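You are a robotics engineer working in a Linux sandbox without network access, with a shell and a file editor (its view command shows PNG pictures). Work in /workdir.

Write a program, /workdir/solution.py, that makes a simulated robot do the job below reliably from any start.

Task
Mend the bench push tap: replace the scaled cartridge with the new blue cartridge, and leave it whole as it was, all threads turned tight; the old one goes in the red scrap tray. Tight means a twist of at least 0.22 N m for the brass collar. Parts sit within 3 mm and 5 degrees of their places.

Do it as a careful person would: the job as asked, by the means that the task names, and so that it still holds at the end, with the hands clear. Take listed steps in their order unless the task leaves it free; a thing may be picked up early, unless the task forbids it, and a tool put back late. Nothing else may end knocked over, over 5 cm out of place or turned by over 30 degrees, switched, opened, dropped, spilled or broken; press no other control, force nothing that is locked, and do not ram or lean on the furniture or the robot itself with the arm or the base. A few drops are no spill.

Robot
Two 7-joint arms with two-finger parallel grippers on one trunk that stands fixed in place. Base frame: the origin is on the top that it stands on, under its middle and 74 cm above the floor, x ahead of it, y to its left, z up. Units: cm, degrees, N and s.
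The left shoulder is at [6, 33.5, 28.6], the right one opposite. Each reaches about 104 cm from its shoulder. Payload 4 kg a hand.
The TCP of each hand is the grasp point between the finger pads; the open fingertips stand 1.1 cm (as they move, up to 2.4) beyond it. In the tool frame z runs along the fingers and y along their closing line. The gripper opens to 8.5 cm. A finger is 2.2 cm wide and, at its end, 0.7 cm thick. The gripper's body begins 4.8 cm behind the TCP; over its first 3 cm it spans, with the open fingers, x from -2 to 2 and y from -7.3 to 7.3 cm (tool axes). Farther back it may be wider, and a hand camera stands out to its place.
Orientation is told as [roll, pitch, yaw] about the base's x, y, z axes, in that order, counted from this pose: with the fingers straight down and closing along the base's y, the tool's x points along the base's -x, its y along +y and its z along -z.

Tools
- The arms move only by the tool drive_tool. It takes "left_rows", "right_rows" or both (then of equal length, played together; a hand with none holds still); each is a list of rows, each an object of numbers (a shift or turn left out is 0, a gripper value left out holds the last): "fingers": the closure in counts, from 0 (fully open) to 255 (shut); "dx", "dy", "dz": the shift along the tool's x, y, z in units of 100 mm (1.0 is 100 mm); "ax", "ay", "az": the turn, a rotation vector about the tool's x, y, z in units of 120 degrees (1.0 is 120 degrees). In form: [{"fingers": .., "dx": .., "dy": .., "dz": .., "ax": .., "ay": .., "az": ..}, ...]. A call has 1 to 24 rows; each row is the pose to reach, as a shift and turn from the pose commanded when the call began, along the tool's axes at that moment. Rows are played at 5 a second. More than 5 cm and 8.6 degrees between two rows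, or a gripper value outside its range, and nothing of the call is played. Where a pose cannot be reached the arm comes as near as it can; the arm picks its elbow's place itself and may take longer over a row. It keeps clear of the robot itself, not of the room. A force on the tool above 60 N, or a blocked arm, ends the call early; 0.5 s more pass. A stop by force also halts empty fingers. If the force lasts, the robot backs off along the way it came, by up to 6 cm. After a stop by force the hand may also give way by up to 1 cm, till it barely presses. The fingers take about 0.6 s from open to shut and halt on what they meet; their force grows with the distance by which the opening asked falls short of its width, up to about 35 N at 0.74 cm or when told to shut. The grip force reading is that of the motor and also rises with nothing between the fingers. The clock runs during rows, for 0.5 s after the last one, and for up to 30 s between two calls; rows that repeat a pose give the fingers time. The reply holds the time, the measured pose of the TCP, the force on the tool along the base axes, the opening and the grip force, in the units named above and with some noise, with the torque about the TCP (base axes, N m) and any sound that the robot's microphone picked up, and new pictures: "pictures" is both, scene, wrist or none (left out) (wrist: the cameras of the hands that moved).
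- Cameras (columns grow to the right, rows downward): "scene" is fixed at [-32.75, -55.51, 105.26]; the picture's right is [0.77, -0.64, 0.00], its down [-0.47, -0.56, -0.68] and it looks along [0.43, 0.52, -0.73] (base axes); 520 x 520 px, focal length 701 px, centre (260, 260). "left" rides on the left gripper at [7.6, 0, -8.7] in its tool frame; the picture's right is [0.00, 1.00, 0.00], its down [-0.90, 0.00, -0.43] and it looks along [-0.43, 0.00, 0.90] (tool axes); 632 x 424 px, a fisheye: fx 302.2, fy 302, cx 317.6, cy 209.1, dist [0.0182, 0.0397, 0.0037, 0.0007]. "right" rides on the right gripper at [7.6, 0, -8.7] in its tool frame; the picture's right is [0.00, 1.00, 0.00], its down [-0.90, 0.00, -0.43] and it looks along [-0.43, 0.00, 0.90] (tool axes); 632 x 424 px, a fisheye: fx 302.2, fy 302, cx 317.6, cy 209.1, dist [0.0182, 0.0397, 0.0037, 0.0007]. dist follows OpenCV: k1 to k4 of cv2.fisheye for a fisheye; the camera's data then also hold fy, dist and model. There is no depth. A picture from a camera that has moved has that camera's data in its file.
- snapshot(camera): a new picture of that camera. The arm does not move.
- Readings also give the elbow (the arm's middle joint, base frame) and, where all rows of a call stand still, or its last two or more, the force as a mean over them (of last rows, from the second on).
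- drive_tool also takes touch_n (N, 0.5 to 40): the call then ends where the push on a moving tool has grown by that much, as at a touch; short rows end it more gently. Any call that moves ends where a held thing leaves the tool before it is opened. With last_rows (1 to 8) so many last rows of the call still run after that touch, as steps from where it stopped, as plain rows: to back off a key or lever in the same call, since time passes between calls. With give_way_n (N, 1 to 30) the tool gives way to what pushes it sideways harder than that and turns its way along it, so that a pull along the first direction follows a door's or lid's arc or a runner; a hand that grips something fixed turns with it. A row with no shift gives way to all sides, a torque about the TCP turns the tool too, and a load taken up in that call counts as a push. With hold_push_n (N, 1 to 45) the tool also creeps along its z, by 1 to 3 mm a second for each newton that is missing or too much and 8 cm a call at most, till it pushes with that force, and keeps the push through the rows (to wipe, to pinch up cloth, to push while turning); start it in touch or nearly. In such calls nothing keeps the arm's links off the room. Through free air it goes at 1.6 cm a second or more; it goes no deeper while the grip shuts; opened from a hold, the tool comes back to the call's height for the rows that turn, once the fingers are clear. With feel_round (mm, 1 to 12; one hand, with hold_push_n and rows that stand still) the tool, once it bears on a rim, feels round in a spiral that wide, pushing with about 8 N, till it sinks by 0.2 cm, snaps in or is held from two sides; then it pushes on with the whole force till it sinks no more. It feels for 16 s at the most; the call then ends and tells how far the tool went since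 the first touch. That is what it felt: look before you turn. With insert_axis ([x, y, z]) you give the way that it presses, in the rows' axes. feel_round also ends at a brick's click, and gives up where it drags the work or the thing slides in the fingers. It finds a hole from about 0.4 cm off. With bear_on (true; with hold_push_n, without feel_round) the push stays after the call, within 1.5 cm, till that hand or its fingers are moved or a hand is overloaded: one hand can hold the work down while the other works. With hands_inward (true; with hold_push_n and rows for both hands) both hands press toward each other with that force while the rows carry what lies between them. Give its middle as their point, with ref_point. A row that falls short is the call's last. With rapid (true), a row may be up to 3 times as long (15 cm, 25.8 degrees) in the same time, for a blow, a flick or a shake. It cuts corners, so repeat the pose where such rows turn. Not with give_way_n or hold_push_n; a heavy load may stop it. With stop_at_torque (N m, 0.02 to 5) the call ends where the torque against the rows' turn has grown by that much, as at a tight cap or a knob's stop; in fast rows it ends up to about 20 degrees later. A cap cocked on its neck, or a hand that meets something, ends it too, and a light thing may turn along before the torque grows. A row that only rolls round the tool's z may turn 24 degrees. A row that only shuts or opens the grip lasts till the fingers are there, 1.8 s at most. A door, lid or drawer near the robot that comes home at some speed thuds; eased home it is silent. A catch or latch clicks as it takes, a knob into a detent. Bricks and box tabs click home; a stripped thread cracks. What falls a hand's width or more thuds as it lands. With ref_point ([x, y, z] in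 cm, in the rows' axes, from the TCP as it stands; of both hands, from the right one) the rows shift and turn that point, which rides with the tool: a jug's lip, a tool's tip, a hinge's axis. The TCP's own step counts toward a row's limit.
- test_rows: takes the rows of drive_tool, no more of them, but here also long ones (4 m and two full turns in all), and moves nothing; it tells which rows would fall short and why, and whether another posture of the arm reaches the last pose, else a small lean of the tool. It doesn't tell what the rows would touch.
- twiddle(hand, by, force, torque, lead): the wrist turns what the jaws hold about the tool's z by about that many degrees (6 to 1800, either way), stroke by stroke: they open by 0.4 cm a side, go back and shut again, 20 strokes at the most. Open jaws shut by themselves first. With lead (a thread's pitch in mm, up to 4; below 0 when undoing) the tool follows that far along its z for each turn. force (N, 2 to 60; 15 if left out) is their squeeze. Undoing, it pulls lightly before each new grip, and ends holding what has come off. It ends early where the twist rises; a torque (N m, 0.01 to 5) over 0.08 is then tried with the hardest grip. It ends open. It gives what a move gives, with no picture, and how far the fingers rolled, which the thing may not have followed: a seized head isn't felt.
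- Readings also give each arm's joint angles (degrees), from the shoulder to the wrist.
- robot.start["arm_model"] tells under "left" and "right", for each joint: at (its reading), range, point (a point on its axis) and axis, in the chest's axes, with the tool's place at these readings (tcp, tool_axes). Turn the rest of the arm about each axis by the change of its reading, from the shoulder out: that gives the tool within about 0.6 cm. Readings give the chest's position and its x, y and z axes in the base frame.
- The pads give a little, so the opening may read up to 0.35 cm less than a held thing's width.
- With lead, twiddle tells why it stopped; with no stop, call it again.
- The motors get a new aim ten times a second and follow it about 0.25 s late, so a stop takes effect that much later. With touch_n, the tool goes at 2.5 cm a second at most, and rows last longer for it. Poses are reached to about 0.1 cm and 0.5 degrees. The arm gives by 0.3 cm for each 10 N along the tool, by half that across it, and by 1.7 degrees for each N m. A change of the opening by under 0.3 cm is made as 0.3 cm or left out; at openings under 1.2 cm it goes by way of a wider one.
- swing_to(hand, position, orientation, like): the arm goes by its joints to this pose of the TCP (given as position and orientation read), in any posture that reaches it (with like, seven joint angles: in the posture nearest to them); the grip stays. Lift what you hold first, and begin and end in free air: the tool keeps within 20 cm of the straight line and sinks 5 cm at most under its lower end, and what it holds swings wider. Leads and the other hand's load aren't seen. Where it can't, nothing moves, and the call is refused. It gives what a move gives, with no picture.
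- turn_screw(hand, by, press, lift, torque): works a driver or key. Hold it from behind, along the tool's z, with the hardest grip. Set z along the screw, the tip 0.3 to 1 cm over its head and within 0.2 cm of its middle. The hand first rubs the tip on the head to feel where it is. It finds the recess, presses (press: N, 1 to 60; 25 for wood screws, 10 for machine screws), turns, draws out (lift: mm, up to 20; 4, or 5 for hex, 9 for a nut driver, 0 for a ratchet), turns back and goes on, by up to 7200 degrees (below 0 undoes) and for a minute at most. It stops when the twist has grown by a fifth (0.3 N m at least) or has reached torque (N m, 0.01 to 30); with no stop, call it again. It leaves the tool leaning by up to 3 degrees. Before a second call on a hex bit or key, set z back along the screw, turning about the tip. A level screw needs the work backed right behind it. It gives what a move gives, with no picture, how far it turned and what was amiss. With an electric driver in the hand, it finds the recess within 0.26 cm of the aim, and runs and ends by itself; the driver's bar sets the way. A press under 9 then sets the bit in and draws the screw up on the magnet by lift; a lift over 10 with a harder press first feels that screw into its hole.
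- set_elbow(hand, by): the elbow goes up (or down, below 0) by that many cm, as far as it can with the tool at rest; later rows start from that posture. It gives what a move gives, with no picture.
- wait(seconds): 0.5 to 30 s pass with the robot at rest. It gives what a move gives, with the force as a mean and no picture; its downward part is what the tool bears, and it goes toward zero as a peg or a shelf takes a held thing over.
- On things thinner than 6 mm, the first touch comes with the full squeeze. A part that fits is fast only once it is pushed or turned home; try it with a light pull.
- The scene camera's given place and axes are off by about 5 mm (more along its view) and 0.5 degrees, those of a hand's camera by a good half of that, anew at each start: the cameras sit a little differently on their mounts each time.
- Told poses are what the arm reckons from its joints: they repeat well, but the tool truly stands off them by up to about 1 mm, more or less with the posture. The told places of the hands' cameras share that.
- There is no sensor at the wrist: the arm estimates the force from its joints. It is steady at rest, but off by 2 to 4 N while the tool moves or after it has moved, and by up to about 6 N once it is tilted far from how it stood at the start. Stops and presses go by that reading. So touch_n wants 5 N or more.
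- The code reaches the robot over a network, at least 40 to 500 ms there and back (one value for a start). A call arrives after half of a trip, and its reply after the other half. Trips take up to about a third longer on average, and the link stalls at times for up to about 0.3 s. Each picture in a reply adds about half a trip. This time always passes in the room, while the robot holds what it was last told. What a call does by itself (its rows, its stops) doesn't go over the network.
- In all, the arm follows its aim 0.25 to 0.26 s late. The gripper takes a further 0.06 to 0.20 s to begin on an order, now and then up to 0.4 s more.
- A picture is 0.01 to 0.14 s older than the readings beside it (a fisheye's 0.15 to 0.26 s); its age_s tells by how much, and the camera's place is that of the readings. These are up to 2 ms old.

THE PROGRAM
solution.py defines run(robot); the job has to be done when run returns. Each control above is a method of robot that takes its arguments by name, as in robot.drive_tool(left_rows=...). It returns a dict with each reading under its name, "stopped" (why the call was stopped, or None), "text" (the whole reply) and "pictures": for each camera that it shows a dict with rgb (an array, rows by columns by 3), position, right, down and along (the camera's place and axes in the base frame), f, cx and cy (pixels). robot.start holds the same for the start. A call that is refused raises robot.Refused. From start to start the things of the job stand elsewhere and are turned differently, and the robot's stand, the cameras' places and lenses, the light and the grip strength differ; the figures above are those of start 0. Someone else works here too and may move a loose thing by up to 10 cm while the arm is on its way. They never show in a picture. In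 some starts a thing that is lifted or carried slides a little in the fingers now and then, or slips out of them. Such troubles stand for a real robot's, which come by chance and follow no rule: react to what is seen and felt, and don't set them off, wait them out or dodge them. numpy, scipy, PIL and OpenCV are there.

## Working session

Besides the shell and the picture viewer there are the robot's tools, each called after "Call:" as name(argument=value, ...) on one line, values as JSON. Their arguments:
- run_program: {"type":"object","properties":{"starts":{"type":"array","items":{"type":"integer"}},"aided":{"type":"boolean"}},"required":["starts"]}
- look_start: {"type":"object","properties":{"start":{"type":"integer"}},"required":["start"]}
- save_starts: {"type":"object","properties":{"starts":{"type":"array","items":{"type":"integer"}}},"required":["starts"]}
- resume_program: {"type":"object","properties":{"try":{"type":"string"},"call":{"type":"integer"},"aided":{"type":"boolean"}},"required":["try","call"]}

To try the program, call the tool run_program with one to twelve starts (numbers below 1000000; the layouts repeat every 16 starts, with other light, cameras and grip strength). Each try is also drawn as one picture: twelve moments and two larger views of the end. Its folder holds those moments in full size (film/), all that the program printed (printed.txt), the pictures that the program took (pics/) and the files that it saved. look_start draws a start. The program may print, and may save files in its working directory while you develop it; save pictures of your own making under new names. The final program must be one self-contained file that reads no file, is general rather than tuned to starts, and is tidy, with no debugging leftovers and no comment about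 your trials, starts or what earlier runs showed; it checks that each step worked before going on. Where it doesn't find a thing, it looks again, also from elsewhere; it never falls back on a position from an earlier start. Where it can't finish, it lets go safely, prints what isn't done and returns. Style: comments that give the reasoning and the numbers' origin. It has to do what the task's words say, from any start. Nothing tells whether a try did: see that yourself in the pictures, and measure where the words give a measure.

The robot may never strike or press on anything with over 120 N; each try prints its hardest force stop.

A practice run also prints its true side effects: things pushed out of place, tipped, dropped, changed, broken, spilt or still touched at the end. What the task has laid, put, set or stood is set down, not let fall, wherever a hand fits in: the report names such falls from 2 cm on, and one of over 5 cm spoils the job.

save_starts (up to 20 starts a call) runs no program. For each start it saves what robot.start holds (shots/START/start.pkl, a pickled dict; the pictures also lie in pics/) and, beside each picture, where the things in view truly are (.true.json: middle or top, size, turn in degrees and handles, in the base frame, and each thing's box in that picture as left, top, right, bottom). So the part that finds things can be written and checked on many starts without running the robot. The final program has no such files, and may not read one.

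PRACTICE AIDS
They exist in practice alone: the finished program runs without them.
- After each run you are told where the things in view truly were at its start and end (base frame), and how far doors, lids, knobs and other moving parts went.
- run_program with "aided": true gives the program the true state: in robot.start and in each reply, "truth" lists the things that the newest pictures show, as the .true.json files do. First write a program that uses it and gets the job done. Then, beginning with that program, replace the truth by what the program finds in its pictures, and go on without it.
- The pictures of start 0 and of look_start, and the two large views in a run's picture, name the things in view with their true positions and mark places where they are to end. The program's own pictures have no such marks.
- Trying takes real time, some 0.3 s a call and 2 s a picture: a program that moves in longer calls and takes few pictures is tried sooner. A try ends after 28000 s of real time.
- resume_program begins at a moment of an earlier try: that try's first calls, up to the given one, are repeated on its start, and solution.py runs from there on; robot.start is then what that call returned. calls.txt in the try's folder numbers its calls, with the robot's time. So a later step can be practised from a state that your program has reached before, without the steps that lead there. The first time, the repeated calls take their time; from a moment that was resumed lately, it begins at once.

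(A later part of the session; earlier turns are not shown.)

```bash
cd /workdir && cat src/10_head.py src/20_arm.py
```

```text
"""Mend the bench push tap: cap off, collar off, cartridges swapped, collar tight, cap on.

Everything is found with the hand cameras, by laying a drawn outline over the picture. The cap and
the collar wait on the bench beside the tap, and each move is checked by touch or by another look.

Lengths are in cm, angles in degrees, and places in the base frame unless a name says otherwise.
"""
from dataclasses import dataclass
from functools import partial
from itertools import islice, product

import cv2
import numpy as np
from scipy.optimize import least_squares
from scipy.spatial.transform import Rotation

UP = np.array([0.0, 0.0, 1.0])


class GiveUp(Exception):
    """A step cannot be done; the message says why."""


class Mishap(Exception):
    """A step went wrong in a way that another go may mend; the message says how."""


def unit(v):
    return v / np.linalg.norm(v, axis=-1, keepdims=True)


def level(bearing):
    """The level unit vector with this bearing."""
    turn = np.radians(bearing)
    return np.stack([np.cos(turn), np.sin(turn), 0 * turn], -1)


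def tilted(tilt, bearing):
    """The unit vector that leans from the vertical toward a bearing."""
    return np.sin(np.radians(tilt)) * level(bearing) + np.cos(np.radians(tilt)) * UP


def bearing_of(v):
    return float(np.degrees(np.arctan2(v[1], v[0])))


def wrap(degrees):
    return (degrees + 180.0) % 360.0 - 180.0


def level_distance(a, b):
    return float(np.linalg.norm((a - b)[:2]))


# ----------------------------------------------------------------------------------- the parts

# Colours as the hand cameras show them, in units of the green of the bench's wood. A material has
# two: where it faces the ceiling, and where it faces sideways (there, metal mirrors the wood).
WOOD = (1.22, 1.0, 0.73)
PAPER, RED, PLATE_BLUE = (1.27, 1.25, 1.15), (1.35, 0.44, 0.4), (0.5, 0.8, 1.13)
CHROME = (1.3, 1.3, 1.3), (0.95, 0.75, 0.52)
BEVEL = CHROME[0], CHROME[0]
DOT = (0.55, 0.75, 1.3), (0.35, 0.4, 0.7)
BRASS = (1.45, 1.15, 0.38), (0.65, 0.42, 0.16)
BLUE = (0.22, 0.43, 0.95), (0.2, 0.27, 0.55)
SCALE = (0.85, 0.66, 0.4), (0.55, 0.4, 0.24)
VERDIGRIS = (0.7, 0.8, 0.5), (0.45, 0.45, 0.27)


@dataclass(frozen=True)
class Part:
    """A round part of the tap. Heights count from its foot; all were measured in pictures."""
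    name: str
    shape: tuple        # its pieces: low, high, outer radius, bore radius, material
    grip_width: float   # what the fingers read when they hold it
    tips_z: float       # how far down its side the fingertips go
    opening: float      # the opening to come down with
    seat_z: float       # its foot's height over the bench when it is home in the tap
    mark: tuple         # the patch of colour that gives it away: height, radius, colour
    lying_tilt: float = 90.0

    @property
    def height(self):
        return self.shape[-1][1]

    @property
    def radius(self):
        return max(piece[2] for piece in self.shape)


def cartridge(name, body, stem, mark):
    """Only the neck stands out of the tap, so the tips stay 0.2 over the flange. Lying, it rests on
    the flange and the barrel's end, which lifts the stem by 6 degrees."""
    shape = ((0.1, 3.5, 1.2, 0, body), (3.5, 3.75, 1.55, 0, body), (3.75, 5.25, 0.9, 0, body),
             (5.25, 6.27, 0.4, 0, stem))
    return Part(name, shape, 1.8, 3.95, 3.8, 7.4, mark, 84.0)


CAP = Part("chrome cap", ((0, 4.7, 2.4, 2.1, CHROME), (4.7, 5.07, 2.15, 0, BEVEL), (5.07, 5.1, 0.8, 0, DOT)),
           4.75, 1.45, 6.8, 9.5, (2.8, 2.0, CHROME[0]))
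# The wider tap body is right under the collar, so the tips stay 0.2 over its foot.
COLLAR = Part("brass collar", ((0.05, 1.85, 2.02, 1.7, BRASS), (1.85, 2.1, 1.88, 0.98, BRASS)),
              3.98, 0.2, 6.0, 9.6, (1.05, 1.8, BRASS[0]))
OLD = cartridge("scaled cartridge", SCALE, VERDIGRIS, (5.8, 0.45, VERDIGRIS[0]))
NEW = cartridge("blue cartridge", BLUE, BRASS, (2.8, 1.3, BLUE[0]))

NECK_TOP = 10.9     # of the tap's threaded neck
PITCH = 0.15        # of its right-hand thread
THREAD = 1080.0     # three turns from where the collar takes to its seat


@dataclass
class Place:
    """Where a thing is: the middle of its foot and the direction from there to its top."""
    foot: np.ndarray
    axis: np.ndarray

    @property
    def tilt(self):
        return float(np.degrees(np.arccos(np.clip(self.axis[2], -1, 1))))

    @property
    def standing(self):
        """On either end."""
        return not 10 < self.tilt < 170

    @property
    def lying(self):
        return 45 < self.tilt < 135

    def point(self, height):
        return self.foot + height * self.axis

    def in_tool(self, pose):
        return Place((self.foot - pose.at) @ pose.axes, self.axis @ pose.axes)

    def in_base(self, pose):
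        return Place(pose.at + pose.axes @ self.foot, pose.axes @ self.axis)

    def differs(self, other, by=0.7):
        """The default is what the open fingers leave room for; a turn of 8 degrees counts as much."""
        return np.linalg.norm(self.point(1.5) - other.point(1.5)) + 5 * np.linalg.norm(self.axis - other.axis) > by

    def frame(self):
        """Three square directions as rows, the last one along the axis."""
        side = unit(np.cross(self.axis, [0.3, 0.5, 0.8]))
        return np.array([side, np.cross(self.axis, side), self.axis])


def resting(part, ground, tilt=0.0, bearing=0.0):
    """A part at rest with its middle over a point of the ground, its top tilted toward a bearing."""
    axis = tilted(tilt, bearing)
    height = part.radius if abs(axis[2]) < 0.5 else part.height / 2
    return Place(ground + height * UP - part.height / 2 * axis, axis)


# ------------------------------------------------------------------------------------ the arms

FINGERS_DOWN = np.diag([-1.0, 1.0, -1.0])   # the tool's axes at roll = pitch = yaw = 0
WIDEST = 8.5
EMPTY = 0.4     # even a cartridge that has slid down to its stem keeps the fingers 0.8 apart
CAMERA = np.array([7.6, 0.0, -8.7])     # in the tool frame
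EASY_WINDING = 60.0     # of the wrist: over the tap, this keeps the camera off both the spout and the leaflet


@dataclass
class Pose:
    """A pose of the TCP. Its yaw is not wrapped, so it also tells how far the wrist is wound."""
    at: np.ndarray
    angles: np.ndarray

    def __post_init__(self):
        self.at = np.array(self.at, float)
        self.angles = np.array(self.angles, float)
        self.axes = Rotation.from_euler("xyz", self.angles, degrees=True).as_matrix() @ FINGERS_DOWN

    @property
    def yaw(self):
        return self.angles[2]

    def shifted(self, by):
        return Pose(self.at + by, self.angles)

    def at_height(self, z):
        return Pose([self.at[0], self.at[1], z], self.angles)

    def turned(self, by, rise=0.0):
        return Pose(self.at + rise * UP, self.angles + [0, 0, by])

    def toward(self, other, share):
        return Pose(self.at + share * (other.at - self.at),
                    self.angles + share * (other.angles - self.angles))


def between(a, b, step, turn_step):
    """Poses from a (left out) to b, at most these steps apart."""
    count = max(np.linalg.norm(b.at - a.at) / step, np.linalg.norm(b.angles - a.angles) / turn_step, 1)
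    count = int(np.ceil(count))
    return [a.toward(b, k / count) for k in range(1, count + 1)]


def tip_reach(opening):
    """How far the fingertips stand beyond the TCP: they swing on links 5.7 long, from 1.1 to 2.4."""
    return 1.1 + 0.92 * (np.sqrt(5.715 ** 2 - (opening / 2 - 0.49) ** 2) - 4.304)


class Arm:
    """One arm, moved to poses in the base frame."""

    def __init__(self, robot, side):
        self.robot, self.side = robot, side
        self.sign = 1.0 if side == "left" else -1.0
        model = robot.start["arm_model"][side]
        self.shoulder = np.array(model["point"][1]) + robot.start["chest position"]
        self.hand_length = np.linalg.norm(np.subtract(model["tcp"], model["point"][5]))
        self.aim = Pose(robot.start[side + "_position"], robot.start[side + "_orientation"])
        self.camera_error = np.zeros(6)
        self.held = None    # the part in the fingers
        self.taken = self.grip = None   # its place in the tool frame when it was gripped, and now
        self.read(robot.start)

    def read(self, reply):
        self.reply = reply
        angles = np.array(reply[self.side + "_orientation"], float)
        angles[2] = self.aim.yaw + wrap(angles[2] - self.aim.yaw)
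        self.pose = Pose(reply[self.side + "_position"], angles)
        self.width = reply[self.side + "_width"]

    @property
    def load(self):
        """The held part's place in the base frame."""
        return self.grip.in_base(self.pose)

    def heard(self, sound):
        return any(line.startswith("heard") and sound in line for line in self.reply["text"].splitlines())

    def look(self):
        self.read(self.robot.wait(seconds=0.5))     # a picture is up to 0.26 s old, and must show the hand at rest
        reply = self.robot.snapshot(camera=self.side)
        SAVE(self, reply)
        return Picture(reply["pictures"][self.side], self.pose, self.width, self.camera_error)

    def rows(self, poses):
        rows = []
        for pose in poses:
            shift = self.aim.axes.T @ (pose.at - self.aim.at) / 10
            turn = Rotation.from_matrix(self.aim.axes.T @ pose.axes).as_rotvec(degrees=True) / 120
            rows.append(dict(zip(("dx", "dy", "dz", "ax", "ay", "az"), map(float, (*shift, *turn)))))
        return rows

    def play(self, poses, **options):
        """Drive through closely spaced poses. Returns why it stopped early, or None."""
        while poses:
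            # Rows count from the aim at the call's start: keep each call under half a turn.
            count = 1
            while count < min(len(poses), 24) and abs(poses[count].yaw - self.aim.yaw) < 170:
                count += 1
            reply = self.robot.drive_tool(**{self.side + "_rows": self.rows(poses[:count])}, **options)
            self.aim, poses = poses[count - 1], poses[count:]
            self.read(reply)
            stopped = reply["stopped"] or ("out of reach" if "out of reach" in reply["text"] else None)
            if stopped or "hold_push_n" in options:
                self.aim = self.pose
            TRACE(self, "play", options)
            if self.held and (self.width < EMPTY or "left the tool" in (stopped or "")):
                self.held = None
                raise Mishap("it slipped out of the fingers")
            if stopped:
                return stopped
        return None

    def go(self, *waypoints, step=3.0, turn_step=8.0, **options):
        """Straight lines through the waypoints, resting at each so that no corner is cut."""
        poses, last = [], self.aim
        for point in waypoints:
            poses += between(last, point, step, turn_step) + [point]
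            last = point
        return self.play(poses[:-1], **options)

    def feel(self, goal, newtons=8.0):
        """Creep to the goal. True if something was touched on the way."""
        return self.go(goal, step=0.5, touch_n=newtons) is not None

    def settle(self, goal):
        """Go to a near pose in free air, then make up for what the joints' friction leaves over."""
        self.go(goal, step=1.0)
        for _ in range(2):
            if np.linalg.norm((self.pose.at - goal.at)[:2]) < 0.05 and np.abs(self.pose.angles - goal.angles).max() < 0.4:
                break
            self.aim = self.aim.toward(self.pose, 0.7)
            self.go(goal)

    def can_go(self, *waypoints):
        """Ask the robot whether these straight lines are in reach and clear of itself."""
        poses, last = [], self.aim
        for point in waypoints:
            poses += between(last, point, 40.0, 80.0)
            last = point
        return "every row is in reach" in self.robot.test_rows(**{self.side + "_rows": self.rows(poses)})["text"]

    def fingers(self, opening):
        """Set the opening; 0 is the hardest grip."""
        self.held = None
        self.read(self.robot.drive_tool(**{self.side + "_rows": [{"fingers": 255 * (1 - opening / WIDEST)}]}))
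        TRACE(self, "fingers", opening)

    def grasp(self, part):
        """Shut the fingers. True if they stopped at this part's width."""
        self.fingers(0)
        self.held = part if abs(self.width - part.grip_width) < 0.25 else None
        return self.held is not None

    def winding(self, pose):
        """The last joint's angle with the elbow upright: 180 where the camera faces the shoulder."""
        reach = pose.at - self.hand_length * pose.axes[:, 2] - self.shoulder
        return 180 + self.sign * (np.degrees(np.arctan2(reach[1], reach[0])) - pose.yaw)

    def reaches(self, pose):
        """The elbow folds to 145 degrees, which keeps the wrist 24.3 from the shoulder, and near
        the last joint's end (175) the arm swings its elbow down among the things on the bench."""
        reach = pose.at - self.hand_length * pose.axes[:, 2] - self.shoulder
        return 25.3 < np.linalg.norm(reach) < 70 and abs(self.winding(pose)) < 150

    def yaw_for(self, at, winding):
        return self.sign * (self.winding(Pose(at, [0, 0, 0])) - winding)

    def yaws(self, at):
        return [self.yaw_for(at, winding) for winding in range(-135, 136, 15)]
```

```bash
cd /workdir && cat src/30_bench.py && cat dev/build.sh dev/inject.py dev/sub.py
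```

```text
# ---------------------------------------------------------------------- the bench and free room

TRAY_SIZE = (13.0, 11.0, 3.2)
TRAY_FLOOR = 0.4
PLATE_SIZE = (9.0, 12.0, 0.5)   # the tap's blue plate; the spout runs along its short side
SPOUT = ((2.0, 5.5), (9.5, 8.0))    # its two ends: how far out from the tap's axis, and how high
LEAFLET_RISE = (14.0, 26.5)     # how far its top edge is behind and above its bottom edge
LEAFLET_WIDTH = 42.0
WORK_AREA = ((-2.0, 40.0), (-34.0, 34.0))    # x and y: the bench top between the two arms


def box(middle, axes, size):
    """A solid, as the function that gives the distance of points from it (below 0 inside)."""
    def distance(points):
        out = np.abs((points - middle) @ axes.T) - np.array(size) / 2
        return np.linalg.norm(np.maximum(out, 0), axis=-1) + np.minimum(out.max(-1), 0)
    return distance


def block(place, size):
    """An upright box whose first side runs along the place's level axis."""
    return box(place.foot + size[2] / 2 * UP, np.array([place.axis, np.cross(UP, place.axis), UP]), size)


def rod(start, end, radius):
    start, end = np.array(start, float), np.array(end, float)
    axis, length = unit(end - start), np.linalg.norm(end - start)

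    def distance(points):
        offset = points - (start + end) / 2
        along = offset @ axis
        out = np.stack([np.abs(along) - length / 2,
                        np.linalg.norm(offset - along[..., None] * axis, axis=-1) - radius], -1)
        return np.linalg.norm(np.maximum(out, 0), axis=-1) + np.minimum(out.max(-1), 0)
    return distance


# The robot's own fixed pieces: the trunk's foot, bar and mast, and the two arms' columns.
ROBOT_SOLIDS = [rod([0, 0, 0], [0, 0, 8.5], 4.9), box([-3.0, 0, 9.7], np.eye(3), (19.0, 4.8, 2.8)),
                rod([-0.8, 0, 11], [-13, 0, 60], 1.9),
                rod([6, 33.5, 0], [6, 33.5, 45], 5.5), rod([6, -33.5, 0], [6, -33.5, 45], 5.5)]


def hand_points(opening):
    """Points about 1 cm apart over the hand's outline, in the tool frame."""
    tip, half = tip_reach(opening), opening / 2
    # From the fingertip back: z, outer y, half thickness in x.
    outline = np.array([[-9.5, 7.0, 2.0], [-6.5, max(6.3, half + 3.1), 2.0], [tip - 5.0, half + 3.3, 2.0],
                        [tip - 3.8, half + 2.2, 1.6], [tip - 3.0, half + 1.4, 1.15], [tip, half + 0.8, 1.15]])
    points = []
    for z in np.linspace(-9.5, tip, 14):
        outer, thick = (np.interp(z, outline[:, 0], outline[:, k]) for k in (1, 2))
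        inner = half if z > -4.8 else 0.0
        for y in np.linspace(inner, outer, 2 + int(outer - inner)):
            points += [(x, s * y, z) for x in (-thick, 0, thick) for s in (-1, 1)]
    for z in (-7.8, -9, -11, -14, -18, -23):
        points += [(4.0 if z > -14 else 4.7) * level(a) + z * UP for a in range(0, 360, 20)]
    # The hand camera, the box opposite to it, and the white module behind the camera.
    for xs, ys, zs in (((5, 7.5, 10), (-2, 0, 2), (-7, -9.5, -12)), ((-5, -8), (-2.5, 0, 2.5), (-8, -10.5, -13)),
                       ((5, 8), (-5, -2.5, 0, 2.5, 5), (-13.5, -17))):
        points += [(x, y, z) for x in xs for y in ys for z in zs]
    return np.array(points)


def part_points(part, place):
    """Points over a part's outline."""
    ring = level(np.arange(0, 360, 30)) @ place.frame()
    return np.vstack([place.point(height) + radius * ring
                      for low, high, radius, _, _ in part.shape for height in (low, (low + high) / 2, high)])


def part_solids(part, place):
    return [rod(place.point(low), place.point(high), radius) for low, high, radius, _, _ in part.shape]


def clearance(solids, points, poses):
    """The least distance to the solids of points that ride with the tool through these poses."""
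    cloud = np.concatenate([pose.at + points @ pose.axes.T for pose in poses])
    return min(solid(cloud).min() for solid in solids)


class Bench:
    """What is known of the things on the bench."""

    def __init__(self):
        # Each of these three is a Place with a level axis: along the spout, along the tray's long
        # side, and from the middle of the leaflet's bottom edge toward its back.
        self.tap = self.tray = self.leaflet = None
        self.places = {}    # of the parts that are not in a hand
        self.phantoms = []  # places where the wanted part seemed to be, and was not

    def seat(self, part):
        return Place(self.tap.foot + part.seat_z * UP, UP)

    def on_tap(self, place):
        return 6 < place.foot[2] < 13.5 and level_distance(place.foot, self.tap.foot) < 2.5

    def in_tray(self, point):
        return self.tray is not None and block(self.tray, TRAY_SIZE)(np.array([*point[:2], 1.0])) < 0

    def ground(self, point):
        """The point of the bench top, the tray's floor or the tap's plate that lies under a point."""
        on_plate = block(self.tap, PLATE_SIZE)(np.array([*point[:2], 0.25])) < 0
        return np.array([*point[:2], TRAY_FLOOR if self.in_tray(point) else PLATE_SIZE[2] if on_plate else 0.0])

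    def put_to_rest(self, part, place):
        """Where a part that is let go at this place comes to rest."""
        tilt = part.lying_tilt if place.lying else 0.0 if place.tilt < 90 else 180.0
        return resting(part, self.ground(place.point(part.height / 2)), tilt, bearing_of(place.axis))

    def solids(self, without=()):
        """All that a hand could run into, but for these parts."""
        solids = list(ROBOT_SOLIDS)
        if self.tap is not None:
            foot, out = self.tap.foot, self.tap.axis
            solids += [block(self.tap, PLATE_SIZE), block(self.tap, (6.0, 6.0, 3.0)),
                       rod(foot, foot + CAP.seat_z * UP, 2.4), rod(foot, foot + NECK_TOP * UP, 1.6),
                       rod(*(foot + reach * out + height * UP for reach, height in SPOUT), 1.1),
                       rod(foot + 10.6 * out + 4.8 * UP, foot + 10.2 * out + 8.8 * UP, 1.6)]
        if self.tray is not None:
            for k in range(4):
                out, deep, wide = level(bearing_of(self.tray.axis) + 90 * k), TRAY_SIZE[k % 2], TRAY_SIZE[1 - k % 2]
                solids.append(block(Place(self.tray.point(0) + (deep / 2 - 0.2) * out, out), (0.4, wide, TRAY_SIZE[2])))
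        if self.leaflet is not None:
            rise = LEAFLET_RISE[0] * self.leaflet.axis + LEAFLET_RISE[1] * UP
            along = np.cross(UP, self.leaflet.axis)
            back = np.cross(along, unit(rise))
            solids.append(box(self.leaflet.foot + 8 * back, np.array([unit(rise), along, back]),
                              (2 * np.linalg.norm(rise), LEAFLET_WIDTH, 16)))
        for part, place in self.places.items():
            if part not in without:
                solids += part_solids(part, place)
        return solids

    def may_be(self, part, place):
        """Not at a phantom, nor inside a known thing, whose edges its outline has only borrowed."""
        if not all(place.differs(phantom, by=2.0) for phantom in self.phantoms):
            return False
        return self.on_tap(place) or min(solid(part_points(part, place)).min() for solid in self.solids([part])) > -0.9

    def free_spots(self, in_tray):
        """Points of the tray, or else of the bench top: the roomiest first, and of those the nearest."""
        spots = np.array(list(product(*(np.arange(*limits, 1.0) for limits in WORK_AREA), [0.0])))
        room = np.min([solid(spots + height * UP) for solid in self.solids() for height in (0.3, 3, 8)], axis=0)
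        distance = np.linalg.norm(spots - self.tap.foot, axis=1)
        inside = block(self.tray, TRAY_SIZE)(spots + UP) < 0
        order = np.argsort(0.08 * distance - np.minimum(room, 7.0))
        wanted = (inside == in_tray) & (room > 3.0) & (in_tray | (distance < 25))
        return [self.ground(spot) for spot in spots[order[wanted[order]]][:240:3]]


# ------------------------------------------------------------------------ choosing grips and ways

RISE = 7.5  # from a grip to its hover: the fingertips then pass over any loose part
LEANS = np.arange(-40, 51, 10)  # the tool's pitch; any more, and the camera or the box opposite meets the bench


def signed_tilt(place, yaw):
    return np.degrees(np.arctan2(place.axis @ level(yaw), place.axis[2]))


def grip_angle(grip):
    """How far a held part's axis is turned about the closing line, from pointing up the fingers."""
    return np.degrees(np.arctan2(grip.axis[0], -grip.axis[2]))


def grip_for(part, angle):
    """The place in the tool frame at which to hold a part at that angle.

    The pinch is 1 cm behind the fingertips. A slanting fingertip dips one corner, 1.1 off its
    middle, so the pinch goes that much farther up the part."""
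    sin, cos = np.sin(np.radians(angle)), np.cos(np.radians(angle))
    axis, height = np.array([sin, 0, -cos]), part.tips_z + abs(cos) + 1.1 * abs(sin)
    if abs(angle) > 120:
        height = part.height - height
    return Place((tip_reach(part.grip_width) - 1.0) * UP - height * axis, axis)


def centred(grip):
    """The shut fingers centre and square a part along their closing line."""
    return Place(grip.foot * [1, 0, 1], unit(grip.axis * [1, 0, 1]))


def pose_for(grip, place, yaw):
    """The tool's pose, with its closing line level, that brings a part so held to a place."""
    angles = [0, np.clip(wrap(grip_angle(grip) + signed_tilt(place, yaw)), LEANS[0], LEANS[-1]), yaw]
    return Pose(place.foot - Pose(place.foot, angles).axes @ grip.foot, angles)


def landing_tilt(part, grip):
    """The least tilt at which a part so held can be put to rest; it rights itself by 7 degrees."""
    return next(tilt for tilt in (0, part.lying_tilt, -part.lying_tilt, 180)
                if LEANS[0] - 7 <= wrap(grip_angle(grip) + tilt) <= LEANS[-1] + 7)


def ranked(bench, part, candidates, least_room=0.4):
    """Of (cost, arm, pose), those in reach with room for the open hand on its way down, the best first.

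    A cm of room, up to 2.5, is worth 20 degrees of lean, and a clear view of the part from above
    or from close by a little less each. A half-wound wrist breaks ties."""
    solids, hand = bench.solids([part]), hand_points(part.opening)
    body, options = hand[hand[:, 2] < -4], []
    for cost, arm, pose in candidates:
        way = [pose.shifted(height * UP) for height in np.linspace(0, RISE, 4)]
        if arm.reaches(way[0]) and arm.reaches(way[-1]) and pose.at[2] + min(body @ pose.axes[2]) > 0.7:
            room = clearance(solids, hand, way)
            if room > least_room:
                for rise in (0 * UP, RISE * pose.axes[2]):
                    sight = np.linspace(CAMERA + rise, [0, 0, 2], 12)[:9]
                    cost += 0.8 * (clearance(solids, sight, [pose]) < 0.8)
                cost += 0.05 * abs(pose.angles[1]) - min(room, 2.5) + 0.002 * abs(arm.winding(pose) - EASY_WINDING)
                options.append((cost, arm, pose))
    return sorted(options, key=lambda option: option[0])


def approaches(bench, part, place, arms):
    """Ways to take a part, with the first of these arms if that is as good.

    A fallen part is taken with the tool leaning one way, so that leaning the other way rights it by
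    a quarter turn. The scrap needs no righting."""
    candidates = []
    for arm in arms:
        yaws = arm.yaws(place.foot) if place.standing else bearing_of(place.axis) + 180 * np.arange(-3, 4)
        for yaw, lean in product(yaws, LEANS):
            angle = wrap(lean - signed_tilt(place, yaw))
            if not (place.lying and abs(angle) > 100):
                grip = grip_for(part, angle)
                cost = 0.3 * (arm is not arms[0]) + abs(landing_tilt(part, grip)) / 15 * (part is not OLD)
                candidates.append((cost, arm, pose_for(grip, place, yaw)))
    return ranked(bench, part, candidates)


def landings(bench, arm, arms):
    """Ways to set the held part down: the scrap in the tray, any other part beside the tap.

    One that has to be laid on its side goes only where one of these arms can then stand it up."""
    part, tilt = arm.held, landing_tilt(arm.held, arm.grip)
    for least_room, spot in product((2.0, 0.4), bench.free_spots(in_tray=part is OLD)):
        poses = [pose_for(arm.grip, resting(part, spot, tilt, yaw), yaw) for yaw in arm.yaws(spot)]
        for option in ranked(bench, part, [(0.0, arm, pose) for pose in poses], least_room)[:8]:
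            place = arm.grip.in_base(option[2])
            if tilt == 0 or part is OLD or any(landing_tilt(part, place.in_tool(pose)) == 0
                                               for _, _, pose in approaches(bench, part, place, arms)[:1]):
                yield option


def route(bench, arm, goal):
    """Up, across and down, no higher than it takes for hand and load to clear everything by 2 cm."""
    solids, points = bench.solids(), hand_points(arm.width)
    if arm.held:
        points = np.vstack([points, part_points(arm.held, arm.grip)])
    lowest = max(arm.aim.at[2], goal.at[2])
    for height in np.arange(lowest, max(lowest, 34.0) + 2.0, 2.0):
        start, end = arm.aim.at_height(height), goal.at_height(height)
        across = between(start, end, 1.5, 8.0)
        if all(arm.reaches(pose) for pose in across[2:]) and clearance(solids, points, across) > 2.0:
            break
    return start, end, goal
#!/bin/sh
# build.sh dev [extra file] | final
cd /workdir
if [ "$1" = final ]; then
  cat src/10_head.py src/20_arm.py src/30_bench.py src/40_eyes.py src/50_job.py | grep -v '^ *\(TRACE\|NOTE\|SAVE\)(' > solution.py
else
  cat src/10_head.py dev/trace.py src/20_arm.py src/30_bench.py src/40_eyes.py src/50_job.py $2 > solution.py
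fi
python -c "import ast;ast.parse(open('solution.py').read())"; wc -l solution.py


_RNG = [None, {}]
_rows0, _run0 = Arm.rows, run
_play0 = Arm.play
def _play(self, poses, **options):
    rng, done = _RNG
    far = len(poses) > 3 and np.linalg.norm(poses[-1].at - self.aim.at) > 5
    if self.held and not options and far and done.get(self.held.name, 0) < 2 and rng.random() < 0.2:
        done[self.held.name] = done.get(self.held.name, 0) + 1
        k = int(rng.integers(1, min(len(poses), 19)))
        rows = self.rows(poses[:k + 1] + [poses[min(k + 1, len(poses) - 1)]] * 4)[:24]
        k = min(k, len(rows) - 5)
        rows[max(k - 1, 0)]["fingers"] = 255 * (1 - (self.held.grip_width + 0.35) / WIDEST)
        rows[k + 3]["fingers"] = 255
        NOTE("INJECT", self.held.name, poses[k].at)
        self.read(self.robot.drive_tool(**{self.side + "_rows": rows})); self.aim = self.pose
        self.read(self.robot.wait(seconds=0.7)); self.aim = self.pose
        TRACE(self, "inject")
        if abs(self.width - self.held.grip_width) > 0.3 and self.width < 0.4:
            self.held = None
            raise Mishap("injected drop")
        return _play0(self, between(self.aim, poses[min(k + 1, len(poses) - 1)], 3.0, 8.0) + poses[k + 2:])
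    return _play0(self, poses, **options)
Arm.play = _play
def run(robot):
    _RNG[0] = np.random.default_rng(int(robot.start["pictures"]["scene"]["rgb"][::7, ::7].sum()))
    _run0(robot)
def sub(p,*pairs):
    s=open(p).read()
    for a,b in pairs:
        assert s.count(a)==1,(p,a,s.count(a))
        s=s.replace(a,b)
    open(p,'w').write(s)
def cut(p,a,b,new):
    s=open(p).read(); i=s.index(a); j=s.index(b,i+1); open(p,'w').write(s[:i]+new+s[j:])
```

```bash
cd /workdir && cat src/40_eyes.py
```

```text
# -------------------------------------------------------------------------------------- seeing

# How well a drawn outline agrees with a picture, from 0 to 1. Bare wood gives under 0.15 and
# clutter up to 0.35; a part gives 0.4 to 0.9, but from 0.2 in shade or against its own colour.
FAINT, SEEN, SURE = 0.18, 0.27, 0.4


def tone(colour):
    """Two colour differences and a little of the brightness.

    Shade and mirrored things change a metal's brightness severalfold but hardly its hue, so the
    differences are divided by most of the brightness (not by all, or dark noise would count)."""
    red, green, blue = np.moveaxis(np.asarray(colour, np.float32), -1, 0)
    bright = (red + green + blue) / 3 + 0.08
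    return np.stack([(red - green) / bright ** 0.6, (blue - green) / bright ** 0.6, 0.2 * np.log(bright)], -1)


@dataclass
class Outline:
    """The edges that a thing should show: points on them, the direction across each as the camera
    sees it, and the change of tone in that direction."""
    points: np.ndarray
    across: np.ndarray
    steps: np.ndarray


def crest(place, eye):
    """The bearing, in a lying part's frame, of the line of its wall that mirrors the ceiling into the eye."""
    frame = place.frame()
    return bearing_of(level(bearing_of(frame @ (eye - place.foot))) + level(bearing_of(frame @ UP)))


def colours_seen(part, place, eye, points):
    """The colour that each ray from the eye through a point meets first.

    The ends of a standing part face the ceiling; of a lying one, its wall does for 45 degrees to
    either side of the crest. A bore is nearly black inside, or dim if its wide end faces up."""
    frame, top = place.frame(), level(crest(place, eye))
    eye, ray = frame @ (eye - place.foot), (points - eye) @ frame.T
    a, b = (ray[:, :2] ** 2).sum(1), ray[:, :2] @ eye[:2]

    def within(radius):
        root = np.sqrt(np.maximum(b * b - a * (eye[:2] @ eye[:2] - radius ** 2), 0))
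        return (-b - root) / a, (-b + root) / a

    nearest, mouth, seen = np.full(len(ray), np.inf), np.full(len(ray), np.inf), np.tile(WOOD, (len(ray), 1))
    for low, high, radius, bore, material in part.shape:
        first, last = np.sort((np.array([low, high]) - eye[2]) / ray[:, 2:], axis=1).T
        (wall_in, wall_out), (bore_in, bore_out) = within(radius), within(bore)
        in_bore = (bore_in < first) & (first < bore_out)
        mouth = np.where(in_bore, np.minimum(mouth, first), mouth)
        enter = np.where(in_bore, bore_out, np.maximum(wall_in, first))
        hit = (enter < np.minimum(wall_out, last)) & (enter < nearest)
        lit = np.where(enter == first, not place.lying, place.lying & ((eye + enter[:, None] * ray) @ top > 0.7071 * radius))
        nearest[hit], seen[hit] = enter[hit], np.where(lit[hit, None], *material)
    seen[mouth < nearest] = np.multiply(part.shape[0][4][0], 0.33 if place.tilt > 135 else 0.06)
    return seen


def part_outline(part, place, eye):
    """Of all the rims and flanks of a part's pieces, those across which the colour changes."""
    frame, top = place.frame(), crest(place, eye)
    toward = frame @ (eye - place.foot)
    points, tangents = [], []
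    for low, high, outer, bore, _ in part.shape:
        for radius in filter(None, (outer, bore)):
            ring = level(np.arange(0, 360, 14 / radius))
            points += [radius * ring + low * UP, radius * ring + high * UP]
            tangents += [np.cross(UP, ring)] * 2
        graze = np.degrees(np.arccos(min(outer / np.hypot(*toward[:2]), 1)))
        heights = np.arange(low + 0.12, high, 0.25)[:, None] * UP
        for bearing in (bearing_of(toward) - graze, bearing_of(toward) + graze, top - 45, top + 45):
            points.append(outer * level(bearing) + heights)
            tangents.append(0 * heights + UP)
    points = place.foot + np.vstack(points) @ frame
    across = unit(np.cross(np.vstack(tangents) @ frame, points - eye))
    ahead, behind = (tone(colours_seen(part, place, eye, points + nudge * across)) for nudge in (0.003, -0.003))
    edge = (ahead != behind).any(1)
    return Outline(points[edge], across[edge], (ahead - behind)[edge])


def dot_outline(place, eye):
    """The rim of the blue dot on the cap's top."""
    ring = level(np.arange(0, 360, 8))
    points = place.foot + CAP.shape[-1][2] * ring
    return Outline(points, unit(np.cross(np.cross(UP, ring), points - eye)), 0 * ring + tone(DOT[0]) - tone(CHROME[0]))


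def straight_outline(lines, eye):
    """Straight edges (start, end, colour) with that colour on their left and wood on their right."""
    points, across, steps = [], [], []
    for start, end, colour in lines:
        along = np.linspace(start, end, int(np.linalg.norm(end - start) / 0.7) + 2)[1:-1]
        points.append(along)
        across.append(unit(np.cross(end - start, along - eye)))
        steps.append(0 * along + tone(colour) - tone(WOOD))
    return Outline(np.vstack(points), np.vstack(across), np.vstack(steps))


def box_sides(place, size, colour, eye):
    """A box's silhouette: the foot of the sides that face the eye, and the top of the others."""
    for k in range(4):
        out = level(bearing_of(place.axis) + 90 * k)
        middle, half = place.foot + size[k % 2] / 2 * out, size[1 - k % 2] / 2 * np.cross(UP, out)
        if (eye - middle) @ out < 0:
            middle = middle + size[2] * UP
        yield middle - half, middle + half, colour


def tray_outline(place, eye):
    return straight_outline(box_sides(place, TRAY_SIZE, RED, eye), eye)


def tap_outline(place, eye):
    """The plate, and the spout's flanks to tell its front from its back."""
    root, tip = (place.point(reach) + height * UP for reach, height in SPOUT)
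    middle, flank = (root + tip) / 2, 0.8 * np.cross(UP, place.axis)
    return straight_outline([*box_sides(place, PLATE_SIZE, PLATE_BLUE, eye), (middle - flank, tip - flank, CHROME[0]),
                             (tip + flank, middle + flank, CHROME[0])], eye)


def leaflet_outline(place, eye):
    """Its bottom edge and the lowest third of its sides."""
    half = LEAFLET_WIDTH / 2 * np.cross(UP, place.axis)
    rise = (LEAFLET_RISE[0] * place.axis + LEAFLET_RISE[1] * UP) / 3
    corners = [place.foot + half + rise, place.foot + half, place.foot - half, place.foot - half + rise]
    return straight_outline([(start, end, PAPER) for start, end in zip(corners, corners[1:])], eye)


def shift(vector, cost=0.0):
    """A way in which a thing may be off its guess, at its farthest, and the agreement that costs."""
    return np.array([*vector, 0, 0, 0, cost])


def turn(vector, cost=0.0):
    return np.array([0, 0, 0, *vector, cost])


def sideways(span):
    return [shift([span, 0, 0]), shift([0, span, 0])]


class Picture:
    """A hand camera's picture, with the camera's place corrected by its mounting error."""

    def __init__(self, shot, pose, opening, error):
        self.shot, self.pose, self.opening = shot, pose, opening
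        self.correct(error)
        # The wood fills much of any picture and serves as the card for exposure and colour cast.
        rgb = shot["rgb"].astype(np.float32) + 4
        red, green, blue = np.moveaxis(rgb, -1, 0)
        wood = (red > 1.08 * green) & (red < 1.45 * green) & (blue > 0.6 * green) & (blue < 0.85 * green) & (green > 50)
        card = np.median(rgb[wood] if wood.sum() > 500 else rgb.reshape(-1, 3), axis=0)
        self.tones = tone(cv2.GaussianBlur(rgb, (0, 0), 0.7) * np.float32(WOOD / card))

    def correct(self, error):
        told = np.array([self.shot[name] for name in ("right", "down", "along")]).T
        self.eye = self.shot["position"] + told @ error[:3]
        self.axes = told @ Rotation.from_rotvec(error[3:6], degrees=True).as_matrix()

    def pixels(self, points):
        """OpenCV's fisheye model."""
        local = (points - self.eye) @ self.axes
        off = np.hypot(local[..., 0], local[..., 1]) + 1e-9
        angle = np.arctan2(off, local[..., 2])
        bent = angle * np.polyval([*self.shot["dist"][::-1], 1.0], angle ** 2)
        return (local[..., :2] * (bent / off)[..., None] * (self.shot["f"], self.shot["fy"])
                + (self.shot["cx"], self.shot["cy"]))

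    def tones_at(self, points):
        """For a table of points."""
        return cv2.remap(self.tones, self.pixels(points).astype(np.float32), None, cv2.INTER_LINEAR,
                         borderMode=cv2.BORDER_REPLICATE)

    def shows(self, points, solids):
        """Which points are in the frame and hidden neither by the gripper nor by these solids."""
        pixels = self.pixels(points)
        framed = ((pixels > 3) & (pixels < np.array(self.tones.shape[1::-1]) - 4)).all(-1)
        sight = points + (np.linspace(0.1, 0.9, 24) ** 2)[:, None, None] * (self.eye - points)
        x, y, z = np.moveaxis((sight - self.pose.at) @ self.pose.axes, -1, 0)
        finger = (np.abs(np.abs(y) - self.opening / 2 - 0.6) < 0.65) & (z < tip_reach(self.opening) + 0.1)
        hidden = (finger & (np.abs(x) < 1.25)) | ((z < -4.8) & (np.abs(x) < 2.0) & (np.abs(y) < 7.3))
        for solid in solids:
            hidden |= solid(sight) < 0
        return framed & ~hidden.any(0)

    def agreement(self, points, outline, weights, reach):
        """For each row of an outline's points: the share of its steps that the picture shows."""
        size = np.linalg.norm(outline.steps, axis=1)
        change = self.tones_at(points + reach * outline.across) - self.tones_at(points - reach * outline.across)
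        found = np.clip((change * outline.steps).sum(-1) / size, -0.2 * size, size)
        # A thing that is mostly hidden must not pass on the little that shows.
        return found @ weights / max(size @ weights, 0.6 * size.sum())

    def match(self, draw, guess, ways, solids=(), pivot=0.0, reach=0.25):
        """Move a thing in these ways until its outline fits best. Returns (agreement, place).

        Tones are compared `reach` to either side of each edge, and the places tried are about that
        far apart; both shrink from round to round. Turns are about the point `pivot` up the axis."""
        ways, place = np.array(ways), guess
        best, span = np.zeros(len(ways)), np.ones(len(ways))
        for share in (1.0, 0.55, 0.3, 0.25):
            outline, middle = draw(place, self.eye), place.point(pivot)
            weights = self.shows(outline.points, solids)
            lever = np.linalg.norm(outline.points - middle, axis=1).max()
            travel = np.linalg.norm(ways[:, :3], axis=1) + lever * np.radians(np.linalg.norm(ways[:, 3:6], axis=1))
            counts = np.clip(np.ceil(span * travel / (share * reach)), 2, 24 // len(ways)).astype(int)
            tries = np.stack(np.meshgrid(*map(np.linspace, -span, span, 2 * counts + 1)), -1).reshape(-1, len(ways))
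            moves = tries @ ways[:, :6]
            points = ((outline.points - middle) @ Rotation.from_rotvec(-moves[:, 3:], degrees=True).as_matrix()
                      + middle + moves[:, None, :3])
            merit = self.agreement(points, outline, weights, share * reach) - (best + tries) ** 2 @ ways[:, 6]
            best, span = best + tries[np.argmax(merit)], span / counts
            axis = Rotation.from_rotvec(best @ ways[:, 3:6], degrees=True).apply(guess.axis)
            place = Place(guess.point(pivot) + best @ ways[:, :3] - pivot * axis, axis)
        outline = draw(place, self.eye)
        # The lens blurs an edge over a pixel and a half.
        reach = 0.4 * reach + 1.5 * np.linalg.norm(place.foot - self.eye) / self.shot["f"]
        return self.agreement(outline.points[None], outline, self.shows(outline.points, solids), reach)[0], place

    def patches(self, colour, height, radius, solids=()):
        """Middles of the patches of this colour in a level plane of the work area, the best first."""
        cell = 0.4
        grid = np.stack(np.meshgrid(*(np.arange(*limits, cell) for limits in WORK_AREA), [height]), -1)[:, :, 0]
        off, *others = (np.linalg.norm(self.tones_at(grid) - tone(known), axis=-1) for known in (colour, WOOD, PLATE_BLUE))
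        like = np.exp(-(off / 0.6 / np.linalg.norm(tone(colour) - tone(WOOD))) ** 2) * (off <= np.min(others, axis=0))
        like = cv2.GaussianBlur(like, (0, 0), 0.6 * radius / cell)
        peak = (like == cv2.dilate(like, np.ones((7, 7)))) & (like > 0.15)
        middles = grid[peak][np.argsort(-like[peak])]
        return middles[self.shows(middles, solids)][:6]

    def find_tap(self):
        """Its body splits the plate's blue in two, so a patch may be half a plate off the axis."""
        return best_of(self.match(tap_outline, Place(patch * [1, 1, 0], level(bearing)),
                                  sideways(6.0) + [turn(25 * UP)], reach=0.9)
                       for patch in self.patches(PLATE_BLUE, PLATE_SIZE[2], 4.0)[:3] for bearing in range(0, 360, 45))

    def find_tray(self):
        return best_of(self.match(tray_outline, Place(patch * [1, 1, 0], level(bearing)),
                                  sideways(2.5) + [turn(25 * UP)], reach=0.8)
                       for patch in self.patches(RED, TRAY_SIZE[2] / 2, 5.0)[:2] for bearing in range(0, 180, 45))

    def find_leaflet(self):
        """It stands somewhere along the far side of the work area, facing the robot."""
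        return best_of(self.match(leaflet_outline, Place(np.array([x, y, 0.0]), level(0.0)),
                                  [shift([7, 0, 0]), shift([0, 12, 0]), turn(20 * UP)], reach=1.2)
                       for x in (24, 36) for y in (-11, 11))

    def likeness(self, part, place, solids):
        """The share of the area within a part's outline that has about the expected tone."""
        middle, steps = place.point(part.height / 2), np.arange(-3.6, 3.7, 0.3)
        grid = middle + np.array(list(product(steps, steps))) @ Place(middle, unit(middle - self.eye)).frame()[:2]
        colours = colours_seen(part, place, self.eye, grid)
        inside = (colours != WOOD).any(1)
        off = np.linalg.norm(self.tones_at(grid[None, inside])[0] - tone(colours[inside]), axis=1)
        shown = self.shows(grid[inside] + part.radius * unit(self.eye - middle), solids)
        return np.exp(-(off / 0.25) ** 2) @ shown / max(shown.sum(), 1)

    def refine(self, part, guess, span, solids):
        """Fit a part at rest near a guess. Only a tipped one has a bearing to be found."""
        ways = sideways(span) + [turn(25 * UP)] * (not guess.standing)
        agreement, place = self.match(partial(part_outline, part), guess, ways, solids, part.mark[0])
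        return agreement * np.sqrt(self.likeness(part, place, solids)), place

    def in_hand(self, part, taken, solids):
        """Fit a held part, which may since have slid down by up to 2.4 cm and tipped by 5 degrees.

        It does not move sideways, and a step that way looks much like a slide, so that costs more."""
        closing = self.pose.axes[:, 1]
        ways = [shift(1.4 * UP), shift(0.3 * np.cross(closing, UP), 0.3), turn(5 * closing, 0.15)]
        return self.match(partial(part_outline, part), Place(taken.foot - UP, taken.axis), ways, solids, part.tips_z + 1)

    def on_tap(self, part, bench):
        """Fit a part's height on the tap's axis, from 0.4 under its seat to 2.8 over it."""
        guess = Place(bench.seat(part).foot + 1.2 * UP, UP)
        return self.match(partial(part_outline, part), guess, [shift(1.6 * UP)], bench.solids([part]))

    def search(self, part, bench):
        """The best fit of a part anywhere: on the tap, or standing, upside down or lying beside it."""
        solids, (height, radius, colour) = bench.solids([part]), part.mark
        # What falls on the tap drops nearly home, or hangs half tipped on the cartridge's stem.
        seat = bench.seat(part).foot
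        guesses = [Place(seat + 0.3 * UP, UP)] + [Place(seat + 1.6 * UP, tilted(43, way)) for way in range(0, 360, 45)]
        fits = [self.refine(part, guess, 0.6, solids) for guess in guesses]
        for tilt, bearings in ((0, [0]), (180, [0]), (part.lying_tilt, range(0, 360, 45))):
            plane = resting(part, 0 * UP, tilt).point(height)[2] + radius / 2
            for patch, bearing in product(self.patches(colour, plane, radius, solids), bearings):
                guess = resting(part, bench.ground(patch), tilt, bearing)
                guess.foot[:2] += (patch - guess.point(height))[:2]
                agreement, place = self.refine(part, guess, 0.5 + 0.6 * radius, solids)
                if part is CAP and tilt == 0:   # but for the dot, its two ends look much alike
                    dot = Place(place.point(CAP.height), UP)
                    agreement = min(agreement, self.match(dot_outline, dot, sideways(0.4))[0])
                fits.append((agreement, place))
        return best_of(fit for fit in fits if bench.may_be(part, fit[1]))


def best_of(fits):
    return max(fits, key=lambda fit: fit[0], default=(0.0, None))


def mounting_error(pictures, dot):
    """Fit a hand camera's mounting error, and the place of the cap's dot, to pictures of that dot.

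    Returns the error (shift and turn in the camera's axes) and the dot. The mount is told to be
    off by about 0.3 cm and 0.3 degrees; that is weighed against half a pixel for each sighting."""
    sightings = []
    for picture in pictures:
        agreement, seen = picture.match(dot_outline, Place(dot, UP), sideways(1.6))
        if agreement > SEEN / 2:    # a lamp's glare can bleach most of the dot
            sightings.append((picture, picture.pixels(seen.foot)))
    if len(sightings) < 4:
        raise GiveUp("the dot on the tap's cap was not found")

    def misses(unknowns):
        for picture, _ in sightings:
            picture.correct(unknowns[:6])
        place = np.array([*unknowns[6:], dot[2]])
        return np.hstack([picture.pixels(place) - pixel for picture, pixel in sightings] + [unknowns[:6] * 0.5 / 0.3])

    found = least_squares(misses, [0, 0, 0, 0, 0, 0, *dot[:2]], loss="soft_l1", f_scale=1.5).x
    return found[:6], np.array([*found[6:], dot[2]])
```

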